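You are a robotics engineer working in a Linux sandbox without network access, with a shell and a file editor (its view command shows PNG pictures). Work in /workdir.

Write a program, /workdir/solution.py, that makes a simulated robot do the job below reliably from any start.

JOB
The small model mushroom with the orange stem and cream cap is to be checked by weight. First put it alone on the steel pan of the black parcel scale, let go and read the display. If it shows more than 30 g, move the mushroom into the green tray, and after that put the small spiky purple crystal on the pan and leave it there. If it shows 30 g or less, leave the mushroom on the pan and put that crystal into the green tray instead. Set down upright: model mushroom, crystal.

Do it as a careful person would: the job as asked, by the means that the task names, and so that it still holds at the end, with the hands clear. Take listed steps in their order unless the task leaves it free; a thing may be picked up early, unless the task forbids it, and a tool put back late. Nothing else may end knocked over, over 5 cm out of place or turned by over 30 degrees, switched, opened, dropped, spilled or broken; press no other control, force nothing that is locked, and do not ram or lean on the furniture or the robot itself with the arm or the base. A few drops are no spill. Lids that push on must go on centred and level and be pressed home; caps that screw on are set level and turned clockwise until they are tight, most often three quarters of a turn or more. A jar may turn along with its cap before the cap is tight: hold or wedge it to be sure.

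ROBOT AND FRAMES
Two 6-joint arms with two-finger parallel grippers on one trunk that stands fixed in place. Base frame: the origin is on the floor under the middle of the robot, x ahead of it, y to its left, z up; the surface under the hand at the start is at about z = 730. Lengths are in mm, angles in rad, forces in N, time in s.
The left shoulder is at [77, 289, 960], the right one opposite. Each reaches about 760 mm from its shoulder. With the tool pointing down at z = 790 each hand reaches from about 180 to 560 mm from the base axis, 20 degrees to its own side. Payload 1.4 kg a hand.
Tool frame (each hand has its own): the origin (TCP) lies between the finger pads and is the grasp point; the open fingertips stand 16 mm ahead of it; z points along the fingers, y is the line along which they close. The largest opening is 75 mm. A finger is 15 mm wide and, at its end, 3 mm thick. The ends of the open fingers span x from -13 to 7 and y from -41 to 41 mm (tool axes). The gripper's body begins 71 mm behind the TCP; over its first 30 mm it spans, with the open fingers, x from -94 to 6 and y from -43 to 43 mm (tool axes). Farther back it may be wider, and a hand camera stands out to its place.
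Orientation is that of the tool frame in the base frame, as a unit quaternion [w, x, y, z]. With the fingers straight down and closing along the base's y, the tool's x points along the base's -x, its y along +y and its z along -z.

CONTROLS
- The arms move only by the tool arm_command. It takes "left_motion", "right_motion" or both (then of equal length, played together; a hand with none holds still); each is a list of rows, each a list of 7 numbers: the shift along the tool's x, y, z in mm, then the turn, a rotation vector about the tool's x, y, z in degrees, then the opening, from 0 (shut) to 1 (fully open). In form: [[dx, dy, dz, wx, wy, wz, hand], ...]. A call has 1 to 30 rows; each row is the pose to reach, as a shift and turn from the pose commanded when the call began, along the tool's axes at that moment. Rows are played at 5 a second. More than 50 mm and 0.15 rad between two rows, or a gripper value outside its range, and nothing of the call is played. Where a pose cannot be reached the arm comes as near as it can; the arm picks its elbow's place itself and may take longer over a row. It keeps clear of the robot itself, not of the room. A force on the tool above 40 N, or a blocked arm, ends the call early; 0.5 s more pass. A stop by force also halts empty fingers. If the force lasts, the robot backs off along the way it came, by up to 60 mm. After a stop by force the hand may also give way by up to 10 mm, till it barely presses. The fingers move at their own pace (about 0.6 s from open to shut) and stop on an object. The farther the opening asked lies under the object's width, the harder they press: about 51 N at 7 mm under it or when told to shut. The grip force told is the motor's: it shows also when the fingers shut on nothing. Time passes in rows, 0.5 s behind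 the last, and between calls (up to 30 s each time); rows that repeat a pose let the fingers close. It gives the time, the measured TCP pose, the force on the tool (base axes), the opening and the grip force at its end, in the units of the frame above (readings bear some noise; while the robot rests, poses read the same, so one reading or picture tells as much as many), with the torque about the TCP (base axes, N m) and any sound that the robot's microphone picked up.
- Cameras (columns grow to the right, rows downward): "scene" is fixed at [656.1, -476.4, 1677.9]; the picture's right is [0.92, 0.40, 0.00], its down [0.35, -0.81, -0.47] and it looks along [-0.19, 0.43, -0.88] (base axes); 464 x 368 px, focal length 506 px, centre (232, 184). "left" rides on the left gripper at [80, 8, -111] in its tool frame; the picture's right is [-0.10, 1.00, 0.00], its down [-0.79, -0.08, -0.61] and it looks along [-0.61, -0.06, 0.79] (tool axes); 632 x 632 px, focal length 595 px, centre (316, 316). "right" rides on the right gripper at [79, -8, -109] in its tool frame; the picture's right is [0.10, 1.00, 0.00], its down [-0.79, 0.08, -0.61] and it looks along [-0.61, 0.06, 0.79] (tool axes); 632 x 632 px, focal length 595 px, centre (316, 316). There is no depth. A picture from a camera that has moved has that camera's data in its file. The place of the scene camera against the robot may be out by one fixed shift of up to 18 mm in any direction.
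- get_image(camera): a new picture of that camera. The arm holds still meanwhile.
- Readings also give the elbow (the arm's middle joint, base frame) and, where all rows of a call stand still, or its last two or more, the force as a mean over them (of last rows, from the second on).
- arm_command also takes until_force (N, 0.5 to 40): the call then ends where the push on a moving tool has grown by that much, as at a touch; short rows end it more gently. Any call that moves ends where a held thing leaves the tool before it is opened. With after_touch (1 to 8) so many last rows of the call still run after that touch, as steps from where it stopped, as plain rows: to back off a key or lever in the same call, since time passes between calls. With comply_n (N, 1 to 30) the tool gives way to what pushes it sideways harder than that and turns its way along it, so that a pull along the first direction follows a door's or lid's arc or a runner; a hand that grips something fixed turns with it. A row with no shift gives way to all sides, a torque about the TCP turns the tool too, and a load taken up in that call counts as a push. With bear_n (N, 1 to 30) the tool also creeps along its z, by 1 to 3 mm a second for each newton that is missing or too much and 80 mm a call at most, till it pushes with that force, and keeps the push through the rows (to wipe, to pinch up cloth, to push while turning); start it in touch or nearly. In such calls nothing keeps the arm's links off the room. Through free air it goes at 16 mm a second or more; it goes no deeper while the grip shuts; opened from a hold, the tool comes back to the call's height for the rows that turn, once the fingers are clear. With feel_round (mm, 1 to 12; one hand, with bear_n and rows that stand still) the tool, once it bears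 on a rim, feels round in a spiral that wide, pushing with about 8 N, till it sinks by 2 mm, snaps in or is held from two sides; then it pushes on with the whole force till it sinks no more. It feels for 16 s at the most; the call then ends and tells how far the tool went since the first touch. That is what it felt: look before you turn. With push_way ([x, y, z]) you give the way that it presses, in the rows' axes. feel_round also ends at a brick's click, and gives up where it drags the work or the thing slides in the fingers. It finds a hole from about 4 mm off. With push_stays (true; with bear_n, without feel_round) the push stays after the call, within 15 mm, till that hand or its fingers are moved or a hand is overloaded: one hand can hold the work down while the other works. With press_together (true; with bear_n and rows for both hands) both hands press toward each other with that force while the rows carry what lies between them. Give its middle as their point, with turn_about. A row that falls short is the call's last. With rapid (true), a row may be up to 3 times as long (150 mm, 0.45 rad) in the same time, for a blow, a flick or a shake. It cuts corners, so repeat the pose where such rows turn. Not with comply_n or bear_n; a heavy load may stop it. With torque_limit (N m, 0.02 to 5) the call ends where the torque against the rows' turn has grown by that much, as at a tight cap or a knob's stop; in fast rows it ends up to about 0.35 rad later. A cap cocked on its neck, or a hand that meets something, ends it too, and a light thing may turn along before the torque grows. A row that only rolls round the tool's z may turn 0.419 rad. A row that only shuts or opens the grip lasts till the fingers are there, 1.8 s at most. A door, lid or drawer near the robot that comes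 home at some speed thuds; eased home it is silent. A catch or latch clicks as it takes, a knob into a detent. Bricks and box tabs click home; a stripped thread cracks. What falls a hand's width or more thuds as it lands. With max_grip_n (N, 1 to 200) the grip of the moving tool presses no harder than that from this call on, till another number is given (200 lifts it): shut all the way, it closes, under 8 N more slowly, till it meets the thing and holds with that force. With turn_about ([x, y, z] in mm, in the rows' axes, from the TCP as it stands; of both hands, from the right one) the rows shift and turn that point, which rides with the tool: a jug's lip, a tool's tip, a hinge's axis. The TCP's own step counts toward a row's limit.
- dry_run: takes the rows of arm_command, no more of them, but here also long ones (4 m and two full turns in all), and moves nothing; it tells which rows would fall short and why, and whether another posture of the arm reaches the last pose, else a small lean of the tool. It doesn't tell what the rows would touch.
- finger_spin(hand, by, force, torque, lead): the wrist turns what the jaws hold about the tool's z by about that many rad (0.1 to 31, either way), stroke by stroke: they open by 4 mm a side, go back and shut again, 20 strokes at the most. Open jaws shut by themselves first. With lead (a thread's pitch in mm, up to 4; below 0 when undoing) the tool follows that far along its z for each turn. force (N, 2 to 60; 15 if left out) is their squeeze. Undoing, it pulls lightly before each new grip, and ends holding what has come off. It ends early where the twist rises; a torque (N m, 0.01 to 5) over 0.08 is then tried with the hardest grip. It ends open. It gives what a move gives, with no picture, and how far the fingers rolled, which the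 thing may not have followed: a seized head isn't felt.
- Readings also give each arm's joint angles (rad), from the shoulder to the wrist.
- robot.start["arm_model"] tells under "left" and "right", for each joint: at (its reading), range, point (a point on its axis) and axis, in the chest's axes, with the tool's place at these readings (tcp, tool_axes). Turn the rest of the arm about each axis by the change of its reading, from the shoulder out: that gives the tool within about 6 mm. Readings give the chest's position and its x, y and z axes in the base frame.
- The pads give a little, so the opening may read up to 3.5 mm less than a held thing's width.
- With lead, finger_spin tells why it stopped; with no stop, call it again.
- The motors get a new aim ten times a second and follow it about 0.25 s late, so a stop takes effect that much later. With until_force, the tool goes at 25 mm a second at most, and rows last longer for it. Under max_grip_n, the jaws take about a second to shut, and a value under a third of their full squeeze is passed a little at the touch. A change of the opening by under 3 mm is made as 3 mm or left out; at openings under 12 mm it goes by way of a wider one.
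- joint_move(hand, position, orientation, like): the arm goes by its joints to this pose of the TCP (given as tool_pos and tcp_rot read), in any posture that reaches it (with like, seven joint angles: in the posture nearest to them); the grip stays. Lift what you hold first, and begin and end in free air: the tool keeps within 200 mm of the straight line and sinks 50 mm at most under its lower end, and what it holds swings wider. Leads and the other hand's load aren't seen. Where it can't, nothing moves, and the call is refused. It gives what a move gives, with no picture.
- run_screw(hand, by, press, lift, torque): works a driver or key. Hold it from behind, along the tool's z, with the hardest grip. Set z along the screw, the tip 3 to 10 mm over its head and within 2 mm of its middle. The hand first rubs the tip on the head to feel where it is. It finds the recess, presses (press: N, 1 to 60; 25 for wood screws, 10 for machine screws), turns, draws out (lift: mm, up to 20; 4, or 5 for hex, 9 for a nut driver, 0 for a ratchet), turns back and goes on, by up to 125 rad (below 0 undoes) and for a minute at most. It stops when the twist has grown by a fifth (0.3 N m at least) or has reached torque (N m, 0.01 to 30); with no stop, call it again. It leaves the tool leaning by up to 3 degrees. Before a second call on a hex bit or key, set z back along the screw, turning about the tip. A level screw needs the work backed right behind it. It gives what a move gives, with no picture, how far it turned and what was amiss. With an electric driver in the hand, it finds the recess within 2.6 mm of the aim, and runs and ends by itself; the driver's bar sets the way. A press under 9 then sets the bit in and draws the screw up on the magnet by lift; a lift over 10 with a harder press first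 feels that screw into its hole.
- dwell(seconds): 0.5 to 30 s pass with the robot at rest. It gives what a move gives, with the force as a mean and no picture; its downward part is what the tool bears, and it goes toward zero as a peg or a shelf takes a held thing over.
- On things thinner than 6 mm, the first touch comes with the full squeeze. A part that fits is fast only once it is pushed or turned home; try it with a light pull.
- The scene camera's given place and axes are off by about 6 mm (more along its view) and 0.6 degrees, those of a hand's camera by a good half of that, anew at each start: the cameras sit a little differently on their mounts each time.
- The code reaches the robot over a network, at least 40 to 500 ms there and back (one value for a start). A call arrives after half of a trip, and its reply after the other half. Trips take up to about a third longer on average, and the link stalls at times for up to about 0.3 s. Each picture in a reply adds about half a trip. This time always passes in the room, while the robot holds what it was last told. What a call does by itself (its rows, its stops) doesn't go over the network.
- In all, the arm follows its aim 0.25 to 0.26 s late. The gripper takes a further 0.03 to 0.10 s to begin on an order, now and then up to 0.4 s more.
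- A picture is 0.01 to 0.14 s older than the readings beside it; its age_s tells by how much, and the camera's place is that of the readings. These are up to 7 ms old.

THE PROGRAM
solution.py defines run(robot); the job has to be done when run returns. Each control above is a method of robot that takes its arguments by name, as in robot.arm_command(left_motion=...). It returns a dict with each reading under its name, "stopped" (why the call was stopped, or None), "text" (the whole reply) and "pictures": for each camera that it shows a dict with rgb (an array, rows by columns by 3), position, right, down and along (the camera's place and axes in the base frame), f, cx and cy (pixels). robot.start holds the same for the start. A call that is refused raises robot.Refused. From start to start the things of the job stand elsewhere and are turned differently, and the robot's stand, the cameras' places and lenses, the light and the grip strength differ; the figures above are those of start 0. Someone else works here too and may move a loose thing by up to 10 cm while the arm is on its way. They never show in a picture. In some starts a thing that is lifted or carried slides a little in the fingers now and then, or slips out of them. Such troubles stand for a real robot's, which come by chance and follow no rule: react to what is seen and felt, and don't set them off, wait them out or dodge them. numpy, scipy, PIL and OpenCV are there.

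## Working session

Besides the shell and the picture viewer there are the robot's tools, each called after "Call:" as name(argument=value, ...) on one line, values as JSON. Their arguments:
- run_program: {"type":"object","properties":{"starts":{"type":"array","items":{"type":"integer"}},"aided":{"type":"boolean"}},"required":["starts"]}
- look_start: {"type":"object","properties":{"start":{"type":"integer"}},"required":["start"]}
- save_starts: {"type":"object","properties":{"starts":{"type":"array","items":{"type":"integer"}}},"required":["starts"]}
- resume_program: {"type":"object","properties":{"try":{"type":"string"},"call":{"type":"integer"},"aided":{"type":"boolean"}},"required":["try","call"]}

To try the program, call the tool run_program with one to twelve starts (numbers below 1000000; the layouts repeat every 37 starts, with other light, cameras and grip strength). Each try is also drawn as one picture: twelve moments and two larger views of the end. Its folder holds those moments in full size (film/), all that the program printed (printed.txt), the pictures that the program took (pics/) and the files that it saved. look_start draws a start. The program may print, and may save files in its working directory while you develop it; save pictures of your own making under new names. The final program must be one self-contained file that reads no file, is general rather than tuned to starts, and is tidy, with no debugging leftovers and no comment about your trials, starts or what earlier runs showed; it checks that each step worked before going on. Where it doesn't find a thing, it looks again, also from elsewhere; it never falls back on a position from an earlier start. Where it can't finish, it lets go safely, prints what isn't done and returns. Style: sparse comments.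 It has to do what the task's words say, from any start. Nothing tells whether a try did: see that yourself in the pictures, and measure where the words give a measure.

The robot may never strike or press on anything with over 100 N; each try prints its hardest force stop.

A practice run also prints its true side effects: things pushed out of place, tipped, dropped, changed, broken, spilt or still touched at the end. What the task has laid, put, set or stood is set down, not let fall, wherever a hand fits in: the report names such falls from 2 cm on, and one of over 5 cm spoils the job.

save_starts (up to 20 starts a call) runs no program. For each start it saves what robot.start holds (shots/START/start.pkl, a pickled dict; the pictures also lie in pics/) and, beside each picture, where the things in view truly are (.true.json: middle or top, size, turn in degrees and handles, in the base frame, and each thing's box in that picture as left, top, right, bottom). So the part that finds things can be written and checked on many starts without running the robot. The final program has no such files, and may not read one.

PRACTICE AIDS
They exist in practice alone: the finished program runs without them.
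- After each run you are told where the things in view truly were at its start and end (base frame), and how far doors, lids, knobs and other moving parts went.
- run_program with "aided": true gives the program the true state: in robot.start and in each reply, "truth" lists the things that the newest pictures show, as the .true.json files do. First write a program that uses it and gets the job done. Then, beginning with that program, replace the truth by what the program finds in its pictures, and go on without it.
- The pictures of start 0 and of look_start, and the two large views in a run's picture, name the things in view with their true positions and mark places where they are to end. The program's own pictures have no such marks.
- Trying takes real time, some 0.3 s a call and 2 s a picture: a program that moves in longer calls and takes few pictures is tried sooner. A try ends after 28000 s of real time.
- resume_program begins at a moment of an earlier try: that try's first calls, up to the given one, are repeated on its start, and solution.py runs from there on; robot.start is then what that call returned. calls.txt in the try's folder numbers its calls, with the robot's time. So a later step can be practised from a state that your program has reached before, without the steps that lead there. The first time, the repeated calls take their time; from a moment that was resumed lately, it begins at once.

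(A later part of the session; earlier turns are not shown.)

```bash
cd /workdir && cat src/3_arm.py
```

```text
# ---------------------------------------------------------------- the room

class Room:
    """Where things stand, and what it costs to come near them."""

    CELL = 4
    GRID = np.moveaxis(np.mgrid[150:1000:CELL, -700:500:CELL, TABLE + 20:TABLE + 21], 0, -1)[:, :, 0]

    def __init__(self):
        self.scale = self.tray = self.ring = None
        self.poses = {}
        self.layers = []
        self.unknown_below = TABLE + 210

    def shapes(self, spare):
        things = [kind.envelope(pose, spare) for kind, pose in self.poses.items()]
        return [self.scale.to_room(SCALE_SHAPE), self.tray.to_room(TRAY_SHAPE)] + things

    def map_clutter(self, views):
        """Maps the other things on the table; each cell is judged by the first view that shows it."""
        taken = np.zeros(self.GRID.shape[:2], bool)
        for view in reversed(views):
            bulk = view.blank()
            cv2.fillPoly(bulk, contours(view.grey, (70 * view.f / (view.position[2] - TABLE)) ** 2), 1)
            hidden = morph(view.covered(self.shapes(6)) | (bulk > 0) | ~view.table(), cv2.MORPH_DILATE, 3)
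            pixels = view.project(self.GRID)
            shown = sample(~hidden, pixels) > 0.5
            taken[shown] = sample(morph(~view.wood & ~hidden, cv2.MORPH_OPEN, 1), pixels)[shown] > 0.5
        taken = morph(taken, cv2.MORPH_OPEN, 1)
        bulky = morph(morph(taken, cv2.MORPH_CLOSE, 2), cv2.MORPH_OPEN, 7)
        self.layers = [(self.CELL * ndimage.distance_transform_edt(~cells), TABLE + height)
                       for cells, height in ((taken, 42), (bulky, 90)) if cells.any()]

    def surface(self, point):
        if self.scale.beyond(point, SCALE_SIZE) < 0:
            return PAN
        return TRAY_FLOOR if self.tray.beyond(point, TRAY_SIZE) < 0 else TABLE

    def under(self, point):
        return np.r_[point[:2], self.surface(point)]

    def stands_on(self, kind, goal):
        pose = self.poses[kind]
        if goal == "pan":
            return stands(pose) and self.scale.beyond(pose.foot - PAN_MIDDLE * level(self.scale.yaw), PAN_SIZE) < -22
        return stands(pose) and self.tray.beyond(pose.foot, TRAY_SIZE) < -8

    def spots(self, goal):
        """Points to set a thing down on, each with a cost."""
        if goal == "pan":
            return [(self.scale.to_room([PAN_MIDDLE + x, y, PAN]), np.hypot(x, y) / 50)
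                    for x, y in product((-25, 0, 25), repeat=2)]
        return [(self.tray.to_room([x, 0, TRAY_FLOOR]), (x / 25) ** 2) for x in (-40, -30, -15, 0, 15, 30, 40)]

    def risk(self, centres, radii, skip=None):
        """Cost of a body of spheres being here; skip is the thing being handled."""
        def above(flat, top):
            rise = centres[..., 2] - top
            return np.hypot(np.maximum(flat, 0), np.maximum(rise, 0)) + np.minimum(np.maximum(flat, rise), 0)

        wall = abs(self.tray.beyond(centres, TRAY_SIZE) + 2) - 2
        gaps = [(centres[..., 2] - self.unknown_below, 7, 4),
                (above(self.scale.beyond(centres, SCALE_SIZE), PAN), 9, 4),
                (above(wall, TRAY_RIM), 12, 6),
                (above(centres[..., 0] - TRUNK_FRONT, TRUNK_TOP), 15, 10)]
        cells = np.moveaxis((centres - self.GRID[0, 0])[..., :2] / self.CELL, -1, 0)
        for distances, top in self.layers:
            gaps.append((above(ndimage.map_coordinates(distances, cells, order=1, mode="nearest"), top), 18, 9))
        for kind, pose in self.poses.items():
            if kind is not skip:
                middle = pose.foot + pose.axis * kind.height / 2
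                flat = norm((centres - middle)[..., :2], axis=-1) - kind.radius * (1 if stands(pose) else 1.5)
                gaps.append((above(flat, middle[2] + kind.height / 2), 24, 6))
        if self.ring is not None:
            own = self.ring.to_own(centres)
            radial = np.hypot(own[..., 0], np.maximum(own[..., 2] - RING_MIDDLE, 0)) - RING_RADIUS
            gaps.append((above(abs(own[..., 1]) - RING_WIDTH / 2 - 5, centres[..., 2] - radial), 35, 10))
        return sum(excess((radii - gap).max(axis=-1), -wanted, step) for gap, wanted, step in gaps)


# ---------------------------------------------------------------- the arms

class Chain:
    """Closed-form kinematics; joints: yaw, shoulder, elbow, pitch, swing, roll."""

    USED = [0, 1, 3, 4, 5, 6]

    def __init__(self, model, chest):
        points = np.array(model["point"])[self.USED] + chest
        axes = np.array(model["axis"])[self.USED]
        tcp = np.array(model["tcp"]) + chest
        rot = Rotation.from_matrix(np.array(model["tool_axes"]).T).as_matrix()
        wrist = points[4] - axes[4] * ((points[4] - points[3]) @ axes[4])
        self.base = np.r_[points[0, :2], points[1, 2]]
        self.offset = norm(points[1] - self.base)
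        self.lengths = norm(np.diff([*points[1:4], wrist], axis=0), axis=1)
        self.tool = (tcp - wrist) @ rot
        q = self.solve(tcp, rot)
        side = level(q[0] + np.pi / 2)
        sign = np.sign(np.sum(axes * [UP, -side, side, side, np.cross(wrist - points[3], side), rot[:, 2]], axis=1))
        travel = (np.array(model["range"]) - np.array(model["at"])[:, None])[self.USED]
        self.low, self.high = np.sort(q[:, None] + sign[:, None] * travel).T

    def solve(self, point, rot):
        """Joint angles for tool poses; the elbow's is negative where a pose is out of reach."""
        upper, fore, neck = self.lengths
        wrist = point - rot @ self.tool - self.base
        yaw = np.arctan2(wrist[..., 1], wrist[..., 0])
        out, along = level(yaw), rot[..., 2]
        sideways = np.arcsin(np.clip(np.sum(along * level(yaw + np.pi / 2), -1), -1, 1))
        dip = np.arctan2(np.sum(along * out, -1), -along[..., 2]) - np.pi / 2
        r = np.sum(wrist * out, -1) - self.offset - neck * np.cos(dip)
        h = wrist[..., 2] - neck * np.sin(dip)
        c = (r ** 2 + h ** 2 - upper ** 2 - fore ** 2) / (2 * upper * fore)
        elbow = np.arccos(np.clip(c, -1, 1)) - np.arccosh(np.maximum(c, 1))
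        shoulder = np.arctan2(h, r) + np.arctan2(fore * np.sin(elbow), upper + fore * np.cos(elbow))
        back = np.sin(dip)[..., None] * out - np.cos(dip)[..., None] * UP
        roll = np.arctan2(-np.sum(rot[..., 1] * back, -1), np.sum(rot[..., 0] * back, -1))
        return np.stack([yaw, shoulder, elbow, shoulder - elbow - dip, sideways, roll], -1)

    def links(self, q):
        """Places of the elbow and the two wrist joints."""
        slopes = np.cumsum(q[..., 1:4] * [1, -1, -1], -1)[..., None]
        out = level(q[..., :1])
        steps = (np.cos(slopes) * out + np.sin(slopes) * UP) * self.lengths[:, None]
        return self.base + self.offset * out + np.cumsum(steps, -2)

    def pose(self, q):
        turns = [q[0], np.pi / 2 - q[1] + q[2] + q[3], -q[4]]
        rot = Rotation.from_euler("ZYX", turns).as_matrix() @ turn(q[5] * UP)
        return self.links(q)[2] + rot @ self.tool, rot


class Arm:
    """One arm with its gripper and camera. States are in the room's frame, readings in the robot's."""

    FRICTION_LAG = np.array([3, 11, 8, 5, 6, 5]) / 1000
    BODY = [[x, y, -86, 22] for x in (-14, -44, -74) for y in (-38, 0, 38)] + [[-44, 0, -125, 42], [-44, 0, -186, 62]]
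    FINGER = np.array([[-3, 2, 9, 7], [-5, 4, -6, 9], [-12, 6, -27, 13], [-24, 6, -52, 18]])

    def __init__(self, robot, side, room):
        self.robot, self.side, self.room = robot, side, room
        self.chain = Chain(robot.start["arm_model"][side], np.array(robot.start["chest position"]))
        self.shift, self.skew = np.zeros(3), np.eye(3)
        self.opening = OPEN
        self.load = None
        self.lags = np.array([self.FRICTION_LAG] * 2)
        self.take_readings(robot.start)
        self.reset_aim()
        self.view = View(robot.start["pictures"][side])
        self.eye, self.eye_rot = (self.view.position - self.point) @ self.rot, self.rot.T @ self.view.rot
        self.eye_errors = []
        self.check_mount(self.view)
        outward_heading = np.sign(self.chain.base[1]) * 0.75
        self.home = np.r_[(self.chain.base + 290 * level(outward_heading))[:2], OVERHEAD, outward_heading, 0, 0.35]

    def take_readings(self, reply):
        self.point = np.array(reply[f"{self.side}_tool_pos"], float)
        self.rot = Rotation.from_quat(np.roll(reply[f"{self.side}_tcp_rot"], -1)).as_matrix()
        self.width = reply[f"{self.side}_grip_width"]

    def reset_aim(self):
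        self.aim = (self.point, self.rot)
        self.way = np.zeros(6)

    @property
    def state(self):
        return state_of(self.point + self.shift, self.skew @ self.rot)

    def to_tool(self, pose):
        rot = frames(self.state)
        return Pose((pose.foot - self.state[:3]) @ rot, pose.axis @ rot)

    def to_room(self, pose):
        rot = frames(self.state)
        return Pose(self.state[:3] + rot @ pose.foot, rot @ pose.axis)

    def joints(self, states):
        return self.chain.solve(states[..., :3] - self.shift, self.skew.T @ frames(states))

    def bearing(self, point):
        return np.arctan2(*(point - self.chain.base)[1::-1])

    # Moving

    def command(self, aims, **options):
        for first in range(0, len(aims), 30):
            point, rot = self.aim
            batch = aims[first:first + 30]
            rows = [np.r_[(p - point) @ rot, Rotation.from_matrix(rot.T @ r).as_rotvec(degrees=True),
                          self.opening / OPEN].tolist() for p, r in batch]
            try:
                reply = self.robot.arm_command(**{f"{self.side}_motion": rows}, **options)
            except self.robot.Refused as refusal:
                raise Trouble(f"a move of the {self.side} arm was refused: {refusal}") from None
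            self.aim = batch[-1]
            self.take_readings(reply)
            if reply["stopped"] or norm(self.aim[0] - self.point) > 45:
                self.reset_aim()
                raise Trouble(f"the {self.side} arm stopped: {reply['stopped'] or 'it fell short'}")

    def follow(self, waypoints, pace):
        """Moves through the states at pace mm a row, leading each joint by the lag that friction gives it."""
        path = [self.state]
        for goal in waypoints:
            path += list(np.linspace(path[-1], goal, int(span(path[-1], goal) / pace) + 2)[1:])
        start, *targets = self.joints(np.array(path))
        reached, aimed, aims = start, self.chain.solve(*self.aim), [self.aim]
        lead = aimed - start
        for target in targets:
            step = target - reached
            moving = abs(step) > 0.0012
            way = np.where(moving, np.sign(step), self.way)
            lead = np.where(way == self.way, lead, 0.85 * way * np.where(way > 0, *self.lags))
            lead += (0.85 * way * self.FRICTION_LAG - lead) * min(1, 2 * abs(step).max())
            (p0, r0), (p1, r1) = aims[-1], self.chain.pose(target + lead)
            parts = int(max(norm(p1 - p0) / 46, Rotation.from_matrix(r0.T @ r1).magnitude() / 0.14)) + 1
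            aims += [self.chain.pose(q) for q in np.linspace(aimed, target + lead, parts + 1)[1:]]
            reached, aimed, self.way = np.where(moving, target, reached), target + lead, way
        self.command(aims[1:])
        end = self.joints(self.state)
        lag = np.clip(self.way * (aimed - end), 0, 2.5 * self.FRICTION_LAG)
        for lags, way in zip(self.lags, (1, -1)):
            np.copyto(lags, lag, where=(self.way == way) & (way * (end - start) > 0.002))

    def settle(self, goal, tolerance):
        for _ in range(4):
            if span(self.state, goal) < tolerance:
                break
            self.follow([goal], 12)

    def nudge(self, shift):
        self.command([(self.aim[0] + shift, self.aim[1])])

    def grip(self, opening):
        self.opening = opening
        self.command([self.aim] * 3, max_grip_n=GRIP_N)

    def touch_down(self, lowest):
        """Lowers the hand toward the lowest point until it stops following, then takes the pressure off."""
        # A pressed wrist gives way outward, so each step draws in a little.
        step = -3 * UP - level(self.bearing(lowest))
        stalled = 0.0
        while stalled < 6.5:
            point = self.state[:3]
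            if point[2] < lowest[2]:
                raise Trouble("nothing was felt under the load")
            self.nudge(step + np.clip(0.5 * (lowest - point), -2, 2) * [1, 1, 0])
            sunk = point[2] - self.state[2]
            stalled = stalled + 3 - max(sunk, 0) if sunk < 2 else 0.0
        self.nudge(stalled * UP)

    # Planning

    def cost(self, states, skip=None, opening=None):
        """How near these states come to the joints' limits and to the things in the room."""
        q = self.joints(states)
        finger = self.FINGER + [0, (opening or self.width) / 2, 0, 0]
        camera = self.eye - 10 * self.eye_rot[:, 2]
        spheres = [self.BODY, finger, finger * [1, -1, 1, 1], [[*camera, 27], [50, 0, -125, 15], [20, 0, -130, 15]]]
        if self.load is not None:
            skip = self.load.kind
            spheres.append(np.insert(skip.envelope(self.load.pose, -7), 3, 7, axis=1))
        spheres = np.vstack(spheres)
        hand = states[..., None, :3] + spheres[:, :3] @ np.swapaxes(frames(states), -1, -2)
        links = self.chain.links(q)
        forearm = np.linspace(links[..., 0, :], links[..., 1, :], 5, axis=-2) + self.shift
        risk = self.room.risk(np.concatenate([hand, forearm], -2), np.r_[spheres[:, 3], [48] * 5], skip)
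        margin = np.minimum(q - self.chain.low, self.chain.high - q).min(axis=-1)
        stretch = excess(-q[..., 2], -0.8, 0.3) + excess(-q[..., 2], -0.3, 0.05)
        return risk + stretch + excess(-margin, -0.2, 0.04) + 0.2 * np.sum(q[..., 4:] ** 2, axis=-1)

    def route(self, goal):
        """Two states on the way to the goal that keep the path clear and a load low."""
        start, rng = self.state, np.random.default_rng(0)

        def judge(vias):
            corners = np.concatenate([[[start]] * len(vias), vias, [[goal]] * len(vias)], axis=1)
            states = np.linspace(corners[:, :-1], corners[:, 1:], 16, axis=2)
            costs = self.cost(states)
            height = 0
            if self.load is not None:
                height = excess(states[..., 2] + frames(states)[..., 2, :] @ self.load.pose.foot, CARRY, 20)
            lengths = span(corners[:, :-1], corners[:, 1:])
            return np.sum((1 + costs + height).mean(axis=2) * lengths, axis=1), costs

        straight = np.linspace(start, goal, 4)[1:3]
        vias = [straight] + [moved([start, goal], rise * UP) for rise in (30, 70, 140)]
        vias = np.array(vias + [moved([start, goal], np.outer(OVERHEAD - np.array([start[2], goal[2]]), UP))])
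        for spread in (90, 70, 50, 30, 20, 10):
            scatter = spread * np.array([1, 1, 0.5, 0.005, 0, 0.001]) * rng.normal(size=(50, 2, 6))
            vias = np.concatenate([vias, vias[rng.integers(len(vias), size=50)] + scatter])
            vias = vias[np.argsort(judge(vias)[0])[:5]]
        costs = judge(vias[:1])[1].ravel()
        if costs.max() > max(costs[0], costs[-1]) + 12:
            raise Trouble(f"the {self.side} arm has no clear way")
        return [*vias[0], goal]

    def travel(self, goal):
        if span(self.state, goal) > 10:
            self.follow(self.route(goal), 36 if self.load is None else 20)

    def viewpoints(self, points, distance, elevation):
        """States from which the camera sees the points; the best come first and differ from each other."""
        middle = points.mean(axis=0)
        ranges = np.arange(-1.2, 1.3, 0.3), np.arange(-0.3, 0.7, 0.15), (0.85, 1, 1.2, 1.5, 1.9), (-0.38, -0.27, -0.1, 0.08)
        heading, tilt, stretch, row = np.array(list(product(*ranges))).T
        states = np.zeros((len(tilt), 6))
        states[:, 3], states[:, 5] = self.bearing(middle) + heading, tilt
        rot = frames(states)
        sight = np.einsum("nij,nj->ni", rot @ self.eye_rot, np.c_[0 * row, np.sin(row), np.cos(row)])
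        eyes = middle - distance * stretch[:, None] * sight
        states[:, :3] = eyes - rot @ self.eye
        local = (points - eyes[:, None]) @ rot @ self.eye_rot
        pixels = self.view.f * local[..., :2] / np.maximum(local[..., 2:], 5) + self.view.centre
        hidden = np.clip((35 - unhidden(pixels)) / 60, 0, 1).mean(axis=1)
        costs = self.cost(states)
        flaws = 14 * hidden + 3 * abs(stretch - 1) + ((np.arcsin(-sight[:, 2]) - elevation) / 0.2) ** 2
        chosen = []
        for i in np.argsort(3 * costs + flaws):
            if len(chosen) < 4 and costs[i] < 3 and all(span(states[i], other) > 90 for other in chosen):
                chosen.append(states[i])
        return chosen

    # Seeing

    def check_mount(self, view):
        """Measures where the camera sits on the hand from the tips of the open fingers."""
        tips = np.array([[5.5, -38.5, 15.4], [5.5, 38.5, 15.4]]) @ self.rot.T + self.point
        pixels = [finger_tip(view, pixel) for pixel in view.project(tips)]
        if self.width > OPEN - 1.5 and all(pixel is not None for pixel in pixels):
            rays = view.ray(pixels)
            depths = np.linalg.lstsq((rays * [[1], [-1]]).T, tips[0] - tips[1], rcond=None)[0]
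            error = ((tips - rays * depths[:, None]).mean(axis=0) - view.position) @ self.rot
            if norm(error) < 12:
                self.eye_errors.append(error)

    def look(self):
        view = View(self.robot.get_image(camera=self.side)["pictures"][self.side], self.view.reference)
        self.rot = view.rot @ self.eye_rot.T
        self.point = view.position - self.rot @ self.eye
        self.check_mount(view)
        self.view = view
        return self.placed_view()

    def placed_view(self):
        eye = self.eye + (np.median(self.eye_errors, axis=0) if self.eye_errors else 0)
        self.view.position = self.point + self.shift + self.skew @ self.rot @ eye
        self.view.rot = self.skew @ self.rot @ self.eye_rot
        return self.view
```

```bash
cd /workdir && cat src/4_job.py
```

```text
# ---------------------------------------------------------------- choosing grips

LEANS = np.radians(np.arange(-60, 126, 5))
Move = namedtuple("Move", "arm pick drop target")


def grips(arm, kind, pose):
    """For each lean of the fingers against the thing's axis: the cost and state of the best grip."""
    point = grip_point(kind, pose)
    if stands(pose):
        headings, offsets = arm.bearing(point) + np.radians(np.arange(-100, 101, 12.5)), 0
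    else:
        headings = wrap(np.arctan2(pose.axis[1], pose.axis[0]) + np.array([0, np.pi]))
        offsets = angle(pose.axis, UP) * np.array([-1, 1])
    states = np.zeros((len(LEANS), len(headings), 6))
    states[..., :3], states[..., 3], states[..., 5] = point, headings, LEANS[:, None] + offsets
    usable = (states[..., 5] > -0.85) & (states[..., 5] < 1.06)
    tried = states[usable]
    costs = np.full(usable.shape, np.inf)
    costs[usable] = (arm.cost(tried, kind, kind.opening) + 0.5 * arm.cost(stand_off(kind, tried), kind, kind.opening)
                     + ((tried[:, 5] - 0.45) / 0.6) ** 2)
    return costs.min(axis=1), states[np.arange(len(LEANS)), costs.argmin(axis=1)]


def cheapest_move(arms, kind, poses, end_costs):
    """Cost and first move of the cheapest series of moves from the first pose to one with a finite end cost."""
    options = [[grips(arm, kind, pose) for arm in arms] for pose in poses]
    costs = np.array([[cost for cost, _ in row] for row in options])
    pairs = costs[:, None] + costs[None, :]
    reached, previous = dijkstra(pairs.min(axis=(2, 3)) + REGRIP_COST, indices=0, return_predecessors=True)
    step = np.argmin(reached + end_costs)
    total = reached[step] + end_costs[step]
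    if not np.isfinite(total):
        return total, None
    while previous[step] != 0:
        step = previous[step]
    side, lean = np.unravel_index(pairs[0, step].argmin(), costs.shape[1:])
    return total, Move(arms[side], options[0][side][1][lean], options[step][side][1][lean], poses[step])


def plan(arms, room, kind, spots):
    """The next move toward one of the spots, by way of free places on the table where one grip won't do."""
    poses = [room.poses[kind]] + [Pose(point, UP) for point, _ in spots]
    end_costs = [np.inf] + [cost for _, cost in spots]
    total, move = cheapest_move(arms, kind, poses, end_costs)
    if total > 2.5 * REGRIP_COST:
        points = room.scale.to_room([[x, y, TABLE] for x in range(-70, 200, 30) for y in range(-330, 160, 30)])
        points = points[room.risk((points + 45 * UP)[:, None], 38, kind) < 0.3]
        points = points[(room.scale.beyond(points, SCALE_SIZE) > 45) & (room.tray.beyond(points, TRAY_SIZE) > 45)]
        points = points[np.argsort(norm(points[:, :2], axis=1))]
        stops = [Pose(point, UP) for point in points[:30]]
        if not stands(poses[0]):
            stops += [resting(kind, point, axis) for point in points[:12] for axis in lying_axes(kind, 12)]
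        total, move = cheapest_move(arms, kind, poses + stops, end_costs + [np.inf] * len(stops))
    if total > 90:
        raise Trouble(f"there is no safe way to move the {kind.name}")
    return move


# ---------------------------------------------------------------- the job

class Job:
    def __init__(self, robot):
        self.robot = robot
        self.room = Room()
        self.arms = [Arm(robot, side, self.room) for side in ("left", "right")]
        self.overviews = []
        self.to_do = ["weighing the mushroom", "putting the mushroom and the crystal where the weight says"]

    def scene(self):
        return View(self.robot.get_image(camera="scene")["pictures"]["scene"])

    def park(self, but=None):
        for arm in self.arms:
            if arm is not but and span(arm.state, arm.home) > 60:
                arm.travel(arm.home)

    def go(self, arm, state):
        self.park(but=arm)
        arm.travel(state)

    def looks(self, arms, points, distance, elevation, each=4):
        """Pictures of the points from one place after another."""
        for arm in arms:
            for state in arm.viewpoints(points, distance, elevation)[:each]:
                self.go(arm, state)
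                yield arm, arm.look()

    def nearest_first(self, point):
        return sorted(self.arms, key=lambda arm: norm(arm.chain.base - point) + 0.5 * norm(arm.point - point))

    # Finding things

    def survey(self):
        """Updates the room from the scene camera, with the arms out of its way."""
        room = self.room
        for aside in ([0, 0, 0], [-90, 50, 0], [-40, 110, 40], [-20, -100, 0]):
            if any(aside):
                for arm in self.arms:
                    arm.follow([moved(arm.home, aside * np.sign(arm.home[:3]))], 36)
            view = self.scene()
            if room.scale is None or shifted(view, room.scale.to_room(SCALE_SHAPE), room.shapes(15)[2:]):
                room.scale = find_scale(view) or room.scale
            if room.tray is None or shifted(view, room.tray.to_room(TRAY_SHAPE), room.shapes(15)[2:], view.green):
                room.tray = find_tray(view) or room.tray
            if room.scale and room.tray:
                return view
        raise Trouble("the scale and the tray were not both found")

    def candidates(self, view, kind):
        """Upright poses for what may be the thing in the scene picture."""
        points = [view.on_plane(view.project(point), point[2] - TABLE + self.room.surface(point)) for point in spot(view, kind)]
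        points = [point for point in points if min(norm((point - arm.chain.base)[:2]) for arm in self.arms) < 740]
        if self.room.ring is not None:
            points = [point for point in points if self.room.ring.beyond(point, (2 * RING_RADIUS - 60, RING_WIDTH)) > 0]
        return [Pose(self.room.under(point), UP) for point in points]

    def update(self, scene):
        """Updates the two things and the clutter from a scene picture; gives the things seen where they were."""
        poses, unmoved = self.room.poses, []
        for kind in (MUSHROOM, CRYSTAL):
            found = self.candidates(scene, kind)
            if found:
                last = poses.setdefault(kind, found[0])
                off, pose = min(((norm((pose.foot - last.foot)[:2]), pose) for pose in found), key=lambda item: item[0])
                if off < 18:
                    unmoved.append(kind)
                elif off < 130:
                    poses[kind] = pose
        self.room.map_clutter([scene] + self.overviews)
        return unmoved

    def calibrate(self, arm):
        """Finds how far the hand truly is from its readings, from the outlines of the scale and the tray."""
        room = self.room
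        for heading in (-0.25, 0.05, -0.5, 0.3, -0.1):
            if len(arm.eye_errors) < 2:
                self.go(arm, np.array([290, 0.5 * arm.chain.base[1], OVERHEAD, heading, 0, 0.45]))
                arm.look()
        outlines = np.vstack([room.scale.to_room(SCALE_SHAPE), room.tray.to_room(TRAY_SHAPE[::3])])
        for _, view in self.looks([arm], outlines, 380, 0.85):
            fit = register(view, arm.state[:3], room.scale, room.tray)
            if fit is not None:
                arm.shift, arm.skew, room.tray = arm.shift + fit[0], fit[1] @ arm.skew, fit[2] or room.tray
                return arm.placed_view()
        raise Trouble(f"the {arm.side} camera did not find the scale")

    def prepare(self):
        room, (left, right) = self.room, self.arms
        for arm in self.arms:
            arm.follow([np.r_[arm.state[:2], OVERHEAD, arm.state[3], 0, 0.35], arm.home], 36)
        scene = self.survey()
        self.calibrate(right)
        for y, heading in ((-170, -0.5), (-480, 0.45)):
            right.travel(np.array([250, y, OVERHEAD + 20, heading, 0, 0.3]))
            self.overviews.append(right.look())
        fingers = unhidden(np.moveaxis(np.indices(right.view.light.shape)[::-1], 0, -1)) < -120
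        views = [(scene, ~morph(scene.table(), cv2.MORPH_DILATE, 10), 1)] + [(view, fingers, 0.5) for view in self.overviews]
        room.ring = find_ring(views, np.array([room.scale.x, right.chain.base[1], TABLE]))
        self.update(scene)
        room.unknown_below = TABLE
        self.calibrate(right)
        self.calibrate(left)

    def measure(self, view, kind, expected, within):
        """Pose of the thing resting near the expected one, by its size and by the surface under it."""
        found = []
        slack = 0.08 if stands(expected) else 0.25
        for pose in sightings(view, kind, expected, within, slack, [UP, *lying_axes(kind, 12)]):
            axis = UP if stands(pose) else pose.axis
            sight = unit(pose.foot - view.position)
            distance = norm(pose.foot - view.position)
            depth_spread, height_spread = 0.02 * distance + distance ** 2 / (900 * kind.radius), 3 + 0.015 * distance
            spread = np.hypot(sight[2] * depth_spread, height_spread)
            floating = (pose.foot - resting(kind, self.room.under(pose.foot), axis).foot)[2]
            point = grip_point(kind, pose) - sight * floating * sight[2] * (depth_spread / spread) ** 2
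            if abs(floating) < 3.5 * spread:
                found.append((norm(point - grip_point(kind, expected)), Pose(point - kind.grip * axis, axis)))
        off, pose = min(found, key=lambda item: item[0], default=(np.inf, None))
        if off > within:
            return None
        self.room.poses[kind] = pose
        return pose

    def locate(self, kind, closely=False):
        """Finds the thing with the scene camera and, if in doubt, round its last place with the hand cameras."""
        self.park()
        scene = self.survey()
        last = self.room.poses.get(kind, Pose(self.room.scale.to_room([50, -220, TABLE]), UP))
        if kind in self.update(scene) and not closely:
            return
        guesses = sorted(self.candidates(scene, kind), key=lambda pose: norm(pose.foot - last.foot))[:2] + [last]
        guesses += [Pose(self.room.under(last.foot + 110 * way), UP) for way in level(np.arange(6) * np.pi / 3)]
        for guess in guesses:
            self.room.poses[kind] = guess
            for _, view in self.looks(self.nearest_first(guess.foot)[:1], kind.envelope(guess, 20), 330, 0.72, each=2):
                if self.measure(view, kind, guess, 150) is not None:
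                    self.room.map_clutter([scene] + self.overviews)
                    return
        self.room.poses[kind] = last
        raise Trouble(f"the {kind.name} was not found")

    # Handling things

    def aim_at(self, arm, kind, state, within):
        """The gripping state, moved to where the hand camera sees the thing now."""
        before = self.room.poses[kind]
        pose = self.measure(arm.look(), kind, before, 130)
        if pose is None or norm(grip_point(kind, pose) - state[:3]) > within or angle(pose.axis, before.axis) > 0.4:
            raise Trouble(f"the {kind.name} is not where it was")
        twist = 0 if stands(pose) else swing(before.axis, pose.axis)[2]
        return np.r_[grip_point(kind, pose), state[3] + twist, state[4:]]

    def see_load(self, arm):
        """The pose of what lies between the fingers, in the tool's frame."""
        kind, held, _ = arm.load
        view = arm.look()
        turned = [frames(arm.state) @ turn([0, pitch, 0]) @ held.axis for pitch in (-0.7, -0.35, 0.35, 0.7)]
        seen = (arm.to_tool(pose) for pose in sightings(view, kind, arm.to_room(held), 40, 0.2, turned))
        return next((pose for pose in seen if norm(grip_point(kind, pose)) < 45), None)

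    def check_hold(self, arm):
        kind = arm.load.kind
        if arm.width < kind.widths[0]:
            raise Trouble(f"the {kind.name} is not in the fingers")
        seen = self.see_load(arm)
        if seen is not None:
            arm.load = arm.load._replace(pose=Pose(seen.foot, arm.load.bias @ seen.axis))

    def pick(self, arm, kind, state):
        self.go(arm, stand_off(kind, state))
        arm.opening = kind.opening
        for _ in range(3):
            state = self.aim_at(arm, kind, state, 35)
            if norm((stand_off(kind, state) - arm.state)[:3]) < 5 and abs(arm.width - kind.opening) < 4:
                break
            arm.follow([stand_off(kind, state)], 14)
            arm.settle(stand_off(kind, state), 3)
        arm.follow([moved(state, 6 * UP)], 14)
        for _ in range(4):
            state = self.aim_at(arm, kind, state, 15)
            if norm((state - arm.state)[:3]) < 3:
                break
            arm.settle(state, 2)
        if norm((state - arm.state)[:3]) > 7:
            raise Trouble(f"the fingers did not get round the {kind.name}")
        pose = self.room.poses[kind]
        arm.load = Load(kind, arm.to_tool(pose), np.eye(3))
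        seen = self.see_load(arm)
        if stands(pose) and seen is not None:
            # The thing is known to stand level on the surface, which shows the hand's remaining error.
            arm.load = arm.load._replace(bias=turn(swing(seen.axis, arm.load.pose.axis)))
            arm.shift = arm.shift + self.room.under(pose.foot) - pose.foot
        arm.grip(0)
        if not kind.widths[0] < arm.width < kind.widths[1]:
            arm.load = None
            arm.grip(kind.opening)
            raise Trouble(f"the fingers did not close on the {kind.name}")
        lifted = moved(arm.state, (CARRY - self.room.surface(pose.foot)) * UP)
        arm.follow([lifted], 12)
        arm.settle(lifted, 4)
        self.check_hold(arm)

    def setting_state(self, arm, state, target):
        """A state near this one that puts the load, as it now sits in the fingers, into the target pose."""
        held = arm.load.pose
        correction = swing(frames(state) @ held.axis, target.axis)
        options = list(product((0, -0.2, 0.2, -0.4, 0.4) if stands(target) else (0,), (1, 0.8, 0.6, 0.3, 0)))
        rots = [turn(twist * UP) @ turn(share * correction) @ frames(state) for twist, share in options]
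        states = np.array([state_of(target.foot - rot @ held.foot, rot) for rot in rots])
        flaws = [(twist / 0.2) ** 2 + ((1 - share) * norm(correction) / 0.04) ** 2 for twist, share in options]
        return states[np.argmin(arm.cost(states) + flaws)]

    def place(self, arm, state, target, watch=False):
        room, kind = self.room, arm.load.kind
        rise = (CARRY - room.surface(target.foot)) * UP
        state = self.setting_state(arm, state, target)
        arm.travel(moved(state, rise))
        for _ in range(3):
            self.check_hold(arm)
            state = self.setting_state(arm, state, target)
            if span(arm.state, moved(state, rise)) < 7:
                break
            arm.settle(moved(state, rise), 3)
        if watch:
            view, load = self.scene(), [kind.envelope(Pose(target.foot + rise, UP), 18)] + room.shapes(15)[2:]
            if (shifted(view, room.tray.to_room(TRAY_SHAPE), load, view.green)
                    or shifted(view, room.scale.to_room(SCALE_SHAPE), load)):
                raise Trouble("the tray or the scale is not where it was")
        arm.follow([moved(state, 11 * UP)], 8)
        self.check_hold(arm)
        arm.touch_down(state[:3] - 22 * UP)
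        room.poses[kind] = Pose(arm.to_room(arm.load.pose).foot, target.axis)
        self.release(arm, kind)

    def release(self, arm, kind):
        arm.load = None
        arm.grip(min(arm.width + 9, OPEN))
        arm.grip(kind.opening)
        arm.follow([stand_off(kind, arm.state)], 14)
        arm.opening = OPEN

    def back_off(self, arm, kind, move, origin):
        """After trouble: puts back what is still held and takes the hand up."""
        if arm.load is not None and arm.width > kind.widths[0]:
            self.place(arm, move.pick, resting(kind, self.room.under(origin.foot), origin.axis))
        arm.load = None
        if arm.state[2] < CARRY + kind.height:
            arm.follow([stand_off(kind, arm.state)], 14)
        arm.grip(OPEN)

    def move(self, kind, goal):
        move = plan(self.arms, self.room, kind, self.room.spots(goal))
        try:
            self.pick(move.arm, kind, move.pick)
            self.place(move.arm, move.drop, move.target, watch=True)
        except Trouble:
            self.back_off(move.arm, kind, move, self.room.poses[kind])
            raise
        if self.measure(move.arm.look(), kind, self.room.poses[kind], 60) is None:
            raise Trouble(f"the {kind.name} is not where it was set down")

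    def bring(self, kind, goal):
        """Moves the thing until it is seen to stand at the goal."""
        in_doubt = False
        for _ in range(8):
            try:
                self.locate(kind, closely=in_doubt)
                for _ in range(4):
                    if self.room.stands_on(kind, goal):
                        return
                    self.move(kind, goal)
            except Trouble as trouble:
                print(f"Trying again: {trouble}.")
                self.let_go()
            in_doubt = True
        raise Trouble(f"the {kind.name} could not be brought to the {goal}")

    def let_go(self):
        """Sets down whatever a hand still holds, right where it is."""
        for arm in self.arms:
            if arm.load is not None:
                kind = arm.load.kind
                try:
                    if arm.width > kind.widths[0]:
                        arm.touch_down(np.r_[arm.state[:2], TABLE])
                finally:
                    self.release(arm, kind)

    def read_display(self):
        scale = self.room.scale
        window = scale.to_room(slab((44, 84), 8, PAN) + [DISPLAY_MIDDLE, 0, 0])
        readings = []
        for _, view in self.looks(self.arms, window, 270, 1.08):
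            face = display_face(view, scale)
            grams = None if face is None else read_face(face)
            if grams is not None:
                if any(abs(grams - other) <= 1 and (grams > LIMIT_G) == (other > LIMIT_G) for other in readings):
                    return grams
                readings.append(grams)
        raise Trouble("the display could not be read")

    def weigh(self):
        for _ in range(3):
            self.bring(MUSHROOM, "pan")
            grams = self.read_display()
            self.locate(MUSHROOM)
            alone = CRYSTAL not in self.room.poses or self.room.surface(self.room.poses[CRYSTAL].foot) != PAN
            if grams > 0 and alone and self.room.stands_on(MUSHROOM, "pan"):
                return grams
        raise Trouble("the mushroom did not stay alone on the pan")

    def work(self):
        self.prepare()
        grams = self.weigh()
        print(f"The display shows {grams} g.")
        goals = [(MUSHROOM, "tray"), (CRYSTAL, "pan")] if grams > LIMIT_G else [(MUSHROOM, "pan"), (CRYSTAL, "tray")]
        self.to_do = [f"standing the {kind.name} on the {goal}" for kind, goal in goals] + ["the last check"]
        for kind, goal in goals:
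            self.bring(kind, goal)
            self.to_do.pop(0)
        for kind, goal in goals:
            self.bring(kind, goal)
        self.park()


def run(robot):
    job = Job(robot)
    try:
        job.work()
        print("Done.")
    except Trouble as trouble:
        print(f"Stopped because {trouble}. Not done: {'; '.join(job.to_do)}.")
```

```bash
cd /workdir && cat dev/dbg.py dev/build.py dev/ed.py dev/lg.sh dev/e6.py dev/e7.py dev/e8.py; ls runs | tail -20; nproc
```

```text
# ---- development wrapper
import pickle, time, traceback
np.set_printoptions(precision=1, suppress=True, linewidth=200)
_F = None; _T = {}; _S = dict(t=0, n=0, pic=0)
def log(*a):
    print('%5.1f #%d' % (_S['t'], _S['n']), *a, file=_F, flush=True)
def st(s): return np.r_[s[:3], np.degrees(s[3:])]
def ps(p): return None if p is None else (p.foot, np.degrees(p.axis[:2]))
def tru(k):
    t = _T.get('model ' + k.name); return t and (t['centre'], t['tilt'])
class _Spy:
    def __init__(s, r): s.r = r; s.start = r.start; s.Refused = r.Refused; s.note(r.start)
    def note(s, r):
        _S['t'] = r.get('time_s', _S['t'])
        for t in (r.get('truth') or [])[::-1]: _T[t['name']] = t
        return r
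    def arm_command(s, **k):
        _S['n'] += 1; r = s.note(s.r.arm_command(**k))
        if r['stopped']: log('STOPPED', r['stopped'])
        if 'hear' in r['text'] or 'sound' in r['text']: log('SOUND', [l for l in r['text'].splitlines() if 'hear' in l or 'sound' in l])
        return r
    def get_image(s, **k):
        _S['n'] += 1; return s.note(s.r.get_image(**k))
def _wrap(owner, name, fmt):
    f = owner[name] if isinstance(owner, dict) else getattr(owner, name)
    def g(*a, **k):
        try: r = f(*a, **k)
        except Trouble as e:
            log(name, 'TROUBLE', e); raise
        log(name, *fmt(r, *a, **k)); return r
    if isinstance(owner, dict): owner[name] = g
    else: setattr(owner, name, g)
G = globals()
_wrap(Arm, 'follow', lambda r, a, w, p: (a.side[0], 'to', st(w[-1]), 'err', st(a.state - w[-1]), 'lead', a.aim[0] - a.point, 'w', a.width))
_wrap(Arm, 'route', lambda r, a, g: (st(r[0]), st(r[1]), 'cost', a.cost(np.linspace(np.array([a.state, r[0], r[1]]), np.array(r), 16)).max(0)))
_wrap(Arm, 'nudge', lambda r, a, d: (d, a.state[:3]))
_wrap(Arm, 'grip', lambda r, a, o: (o, a.width, a.state[:3]))
_wrap(Job, 'survey', lambda r, j: (np.array(j.room.scale), np.array(j.room.tray), [(_T[n]['centre'], _T[n]['yaw']) for n in ('parcel scale', 'finished parts tray') if n in _T]))
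_wrap(Job, 'calibrate', lambda r, j, a: (a.side, a.shift, np.degrees(Rotation.from_matrix(a.skew).as_rotvec()), np.array(j.room.tray), 'eye', *a.eye_errors))
_wrap(Job, 'measure', lambda r, j, v, k, e, w: (k.name, ps(r), 'exp', e.foot, 'true', tru(k)))
_wrap(Job, 'check_hold', lambda r, j, a: ('grip in tool', grip_point(*a.load[:2]), 'axis', np.degrees(frames(a.state) @ a.load[1].axis)[:2], 'foot', a.state[:3] + frames(a.state) @ a.load[1].foot, 'true', tru(a.load[0])))
_wrap(Job, 'candidates', lambda r, j, v, k: (k.name, [p.foot for p in r]))
for _n in ('pick', 'place', 'locate', 'bring'): _wrap(Job, _n, lambda *a, **k: ('ok',))
_wrap(G, 'find_ring', lambda r, *a: (r and np.array(r) * [1, 1, 57.3],))
_wrap(G, 'read_face', lambda r, f: (r,))
_wrap(G, 'display_face', lambda r, *a: (r is not None,))
_wrap(G, 'cheapest_move', lambda r, *a: (round(r[0], 1), r[1] and (r[1].arm.side, st(r[1].pick), st(r[1].drop))))
_run = run; _Job = Job.__init__
def _init(s, r): _Job(s, r); _S['job'] = s
Job.__init__ = _init
def run(robot):
    global _F
    _F = open('log.txt', 'w'); t0 = time.process_time()
    try: _run(_Spy(robot))
    except Exception: traceback.print_exc(file=_F); print(traceback.format_exc()[-600:])
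    room = _S['job'].room
    if room.layers:
        im = np.full(room.GRID.shape, 255, np.uint8)
        for (d, top), c in zip(room.layers, (120, 0)): im[d == 0] = c
        for sh in room.shapes(0) + ([room.ring.to_room(RING_SHAPE)] if room.ring else []):
            p = ((sh - room.GRID[0, 0])[:, 1::-1] / 4); cv2.polylines(im, [np.int32(p[hull(p)])], True, (0, 0, 255))
        cv2.imwrite('map.png', im[::-1, ::-1])
    log('cpu', time.process_time() - t0); _F.close()
import glob,sys
s=''.join(open(f).read() for f in sorted(glob.glob('/workdir/src/*.py'))).replace('@GLYPHS@',open('/workdir/dev/glyphs.txt').read()).rstrip()+'\n'
open('/workdir/dev/main.py','w').write(s)
for a in sys.argv[1:]:
    if a!='final': s+='\n\n'+open(f'/workdir/dev/{a}.py').read()
if sys.argv[1:]: open('/workdir/solution.py','w').write(s)
class F:
    def __init__(s,p): s.p='/workdir/'+p; s.s=open(s.p).read()
    def __enter__(s): return s
    def __exit__(s,t,*a):
        if t is None: open(s.p,'w').write(s.s)
    def r(s,a,b):
        assert s.s.count(a)==1,(s.s.count(a),a); s.s=s.s.replace(a,b)
    def between(s,a,b,new):
        i=s.s.index(a); j=s.s.index(b,i+1) if b else len(s.s); s.s=s.s[:i]+new+s.s[j:]
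#!/bin/bash
# usage: lg.sh pattern dirs...
p="$1"; shift
for d in "$@"; do echo "== $d"; sed 's/array//g; s/np.float64//g; s/  */ /g; s/[()]//g; s/\[ /[/g' $d/log.txt | grep -E "$p" | cut -c1-${W:-200}; done
# collect 6-dof observations of the hand error against truth
import sys,pickle,glob,json,time,os; sys.path.insert(0,'dev')
from main import *
import main
np.set_printoptions(precision=1,suppress=True,linewidth=170)
def load(f):
    pic=json.load(open(f[:-4]+'.json')); pic['rgb']=cv2.imread(f)[...,::-1]; return pic
def border(view,mask):
    edge = mask & ~morph(mask, cv2.MORPH_ERODE, 1) & morph(view.wood, cv2.MORPH_DILATE, 4)
    pixels = np.argwhere(edge)[::2, ::-1].astype(float)
    return pixels[unhidden(pixels) > 2]
if __name__=='__main__':
 for d in sys.argv[1:]:
    s=int(d.split('start')[1]); out=[]
    class R:
        start=pickle.load(open(f'shots/{s}/start.pkl','rb'))
        def get_image(camera): return {'pictures':{camera:R.pic}}
    j=Job(R); arms={a.side:a for a in j.arms}
    fs=[f for f in sorted(glob.glob(d+'/pics/*.png')) if 'scene' not in f]
    T={t['name']:t for t in json.load(open(f'shots/{s}/pics/000_scene.true.json'))['things'][::-1]}
    sc=Place(*T['parcel scale']['centre'][:2],0.); tr=Place(*T['finished parts tray']['centre'][:2],np.radians(T['finished parts tray']['yaw']))
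    for f in fs: R.pic=load(f); arms[f[:-4].split('_')[-1]].look()
    for f in fs:
        a=arms[f[:-4].split('_')[-1]]; R.pic=load(f); v=a.look()
        if np.mean(unhidden(v.project(sc.to_room(SCALE_SHAPE)))>0)<0.45: continue
        r=register(v,a.point,sc,tr)
        if r is None: continue
        p0,R0=v.position,v.rot; B=[border(v,morph(v.grey,cv2.MORPH_OPEN,3)),border(v,morph(v.green,cv2.MORPH_OPEN,2))]
        def miss(x,B):
            Q=turn(np.radians(x[3:])); v.position=a.point+Q@(p0-a.point)+x[:3]; v.rot=Q@R0
            return [outside(v.project(sh),b)+.5 for sh,b in zip((sc.to_room(SCALE_SHAPE),tr.to_room(TRAY_SHAPE)),B)]
        x=np.r_[r[0],Rotation.from_matrix(r[1]).as_rotvec(degrees=True)]
        for w in (6,2.5):
            C=[b[abs(m)<w] for b,m in zip(B,miss(x,B))]
            ls=least_squares(lambda x:np.r_[np.concatenate(miss(x,C)),x/30],x,loss='soft_l1'); x=ls.x
        out.append(dict(f=f,side=a.side,x=x,H=ls.jac.T@ls.jac,q=a.chain.solve(a.point,a.rot),chain=a.chain,n=[len(c) for c in C],rms=np.std(ls.fun),state=a.state))
    pickle.dump(out,open(d+'/obs.pkl','wb'))
import sys,pickle,glob; sys.path.insert(0,'/workdir/dev')
from main import *
np.set_printoptions(precision=1,suppress=True,linewidth=190)
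def jac(c,q):
    p,R=c.pose(q); J=[]
    for e in np.eye(6)*1e-5:
        p1,R1=c.pose(q+e); J.append(np.r_[(p1-p)*np.pi/180,Rotation.from_matrix(R1@R.T).as_rotvec()]/1e-5)
    return np.array(J).T,p,R
def blocks(o):
    J,p,R=jac(o['chain'],o['q']); T=np.zeros((6,6)); T[:3,:3]=R; T[3:,3:]=R
    com=R@[-30,0,-110]
    tq=np.array([-(J[2,i]*57.3+np.cross(J[3:,i],com)[2]) for i in range(6)])  # mm lever
    return dict(ws=np.eye(6)[:,:3]*10,wr=np.eye(6)[:,3:]*3,j=J*3,ts=T[:,:3]*10,tr=T[:,3:]*3,g=J*tq/[1,500,400,100,100,100]*1.5,b=J*np.tanh(tq/8)*1.0,cam=T[:,3:]*.35)
O=[]
for d in sorted(glob.glob('runs/009*')):
    L=pickle.load(open(d+'/obs.pkl','rb'))
    for s in ('left','right'): O.append((d[-7:]+s[0],[o for o in L if o['side']==s and o['n'][1]>60]))
def fit(L,m):
    A=[];b=[]
    for o in L:
        W=np.linalg.cholesky(np.linalg.inv(25*np.linalg.inv(o['H'])+np.diag([1,1,1,.04,.04,.04]))).T
        B=blocks(o); A.append(W@np.hstack([B[k] for k in m])); b.append(W@o['x'])
    A=np.vstack(A); b=np.concatenate(b); x=np.linalg.solve(A.T@A+np.eye(A.shape[1]),A.T@b)
    return x,np.sum((A@x-b)**2)+x@x+np.linalg.slogdet(A.T@A+np.eye(A.shape[1]))[1]
if __name__=='__main__':
  for m in (['ws','wr'],['j','cam'],['ts','tr'],['j','ws'],['j','tr'],['j','ts','tr'],['j','ws','tr'],['ws','wr','ts','tr'],['j','g','cam'],['j','b','cam'],['j','g','b','cam'],['j','g','b','ts','tr'],['j','g','b','ws','cam']):
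    e=[];tot=0
    for n,L in O:
        tot+=fit(L,m)[1]
        for i,o in enumerate(L):
            K=[k for k in L if span(k['state'],o['state'])>100]
            if len(K)<2: continue
            B=blocks(o); e.append(o['x']-np.hstack([B[k] for k in m])@fit(K,m)[0])
    print(m,int(tot),np.sqrt(np.mean(np.square(e),0)),len(e))
  for n,L in O[:10]: print(n,len(L),fit(L,['j','g','b'])[0]*np.repeat([3,1.5,1],6))
import sys,pickle,glob,json; sys.path.insert(0,'/workdir/dev')
from main import *
from e6 import load
np.set_printoptions(precision=0,suppress=True,linewidth=190)
class R: start=pickle.load(open('/workdir/shots/10/start.pkl','rb'))
j=Job(R); a=j.arms[1]; ring=Place(400,-365,np.radians(38)); a.shift=np.array([0,0,8.])
S={}
def risk(c,r,skip=None): S['c'],S['r']=c,r; return 0
j.room.risk=risk
def s(*x): return np.r_[x[:3],np.radians(x[3:])]+[6.7,-10.7,-7,0,0,0]
P=[s(406.6,-172.4,1002,57.9,0,20.1),s(527.3,-315.8,824,64.1,0,15),s(521.8,-312.6,821.7,64.1,0,15),s(530.7,-283.3,777.7,64.1,0,15),s(537,-282,821,64,0,15),s(526.6,-161.4,837.5,86.1,-.8,17.8)]
for p,q in zip(P,P[1:]):
  for x in np.linspace(p,q,6)[1:]:
    a.cost(x); own=ring.to_own(S['c']); rad=np.hypot(own[:,0],own[:,2]-RING_MIDDLE)-95; f=abs(own[:,1])-25
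    g=np.hypot(np.maximum(rad,0),np.maximum(f,0))-S['r']; o=np.argsort(g)[:3]; 
    if g.min()<15: print(x[:3],o,g[o],S['c'][o[0]])
ims=[]
for d,n,side in (('009_start10','060','right'),('009_start8',None,'right'),('009_start4',None,'right'),('009_start10','105','left'),('009_start5',None,'right'),('009_start9','116','left')):
    fs=sorted(glob.glob(f'runs/{d}/pics/*.png'))
    sc=[i for i,f in enumerate(fs) if 'scene' in f and (n is None and i>12 and side in fs[i-1] and side in fs[i-2] and side in fs[i-3] or n and n in f[-14:])][0]
    R.start=pickle.load(open(f'/workdir/shots/{d[9:]}/start.pkl','rb')); j=Job(R); j.room.risk=risk; a=j.arms[side=='right']
    R.get_image=lambda camera:{'pictures':{camera:load(fs[sc-1])}}; a.look(); v=View(load(fs[sc]))
    T={t['name']:t for t in json.load(open(f'shots/{d[9:]}/pics/000_scene.true.json'))['things']}
    a.shift=np.r_[np.array(find_tray(View(R.start['pictures']['scene']))[:2])-T['finished parts tray']['centre'][:2],0]
    a.cost(a.state); im=cv2.resize(v.rgb,None,fx=2,fy=2,interpolation=2); im=np.uint8(255*(im/255)**.7)
    for c,r in zip(S['c'],S['r']): cv2.circle(im,tuple(np.int32(v.project(c)*2+1)),int(2*r*v.f/((c-v.position)@v.rot[:,2])),(255,0,0))
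    u,w=np.int32(v.project(S['c'][10])*2); ims.append(cv2.warpAffine(im,np.float32([[1,0,300-u],[0,1,260-w]]),(600,520)))
cv2.imwrite('view/a.png',np.vstack([np.hstack(ims[:3]),np.hstack(ims[3:])])[...,::-1])
004_start6
005_start12
005_start15
005_start2
005_start7
006_start13
007_start14
008_start0
008_start12
008_start6
009_start1
009_start10
009_start11
009_start2
009_start3
009_start4
009_start5
009_start7
009_start8
009_start9
2
```

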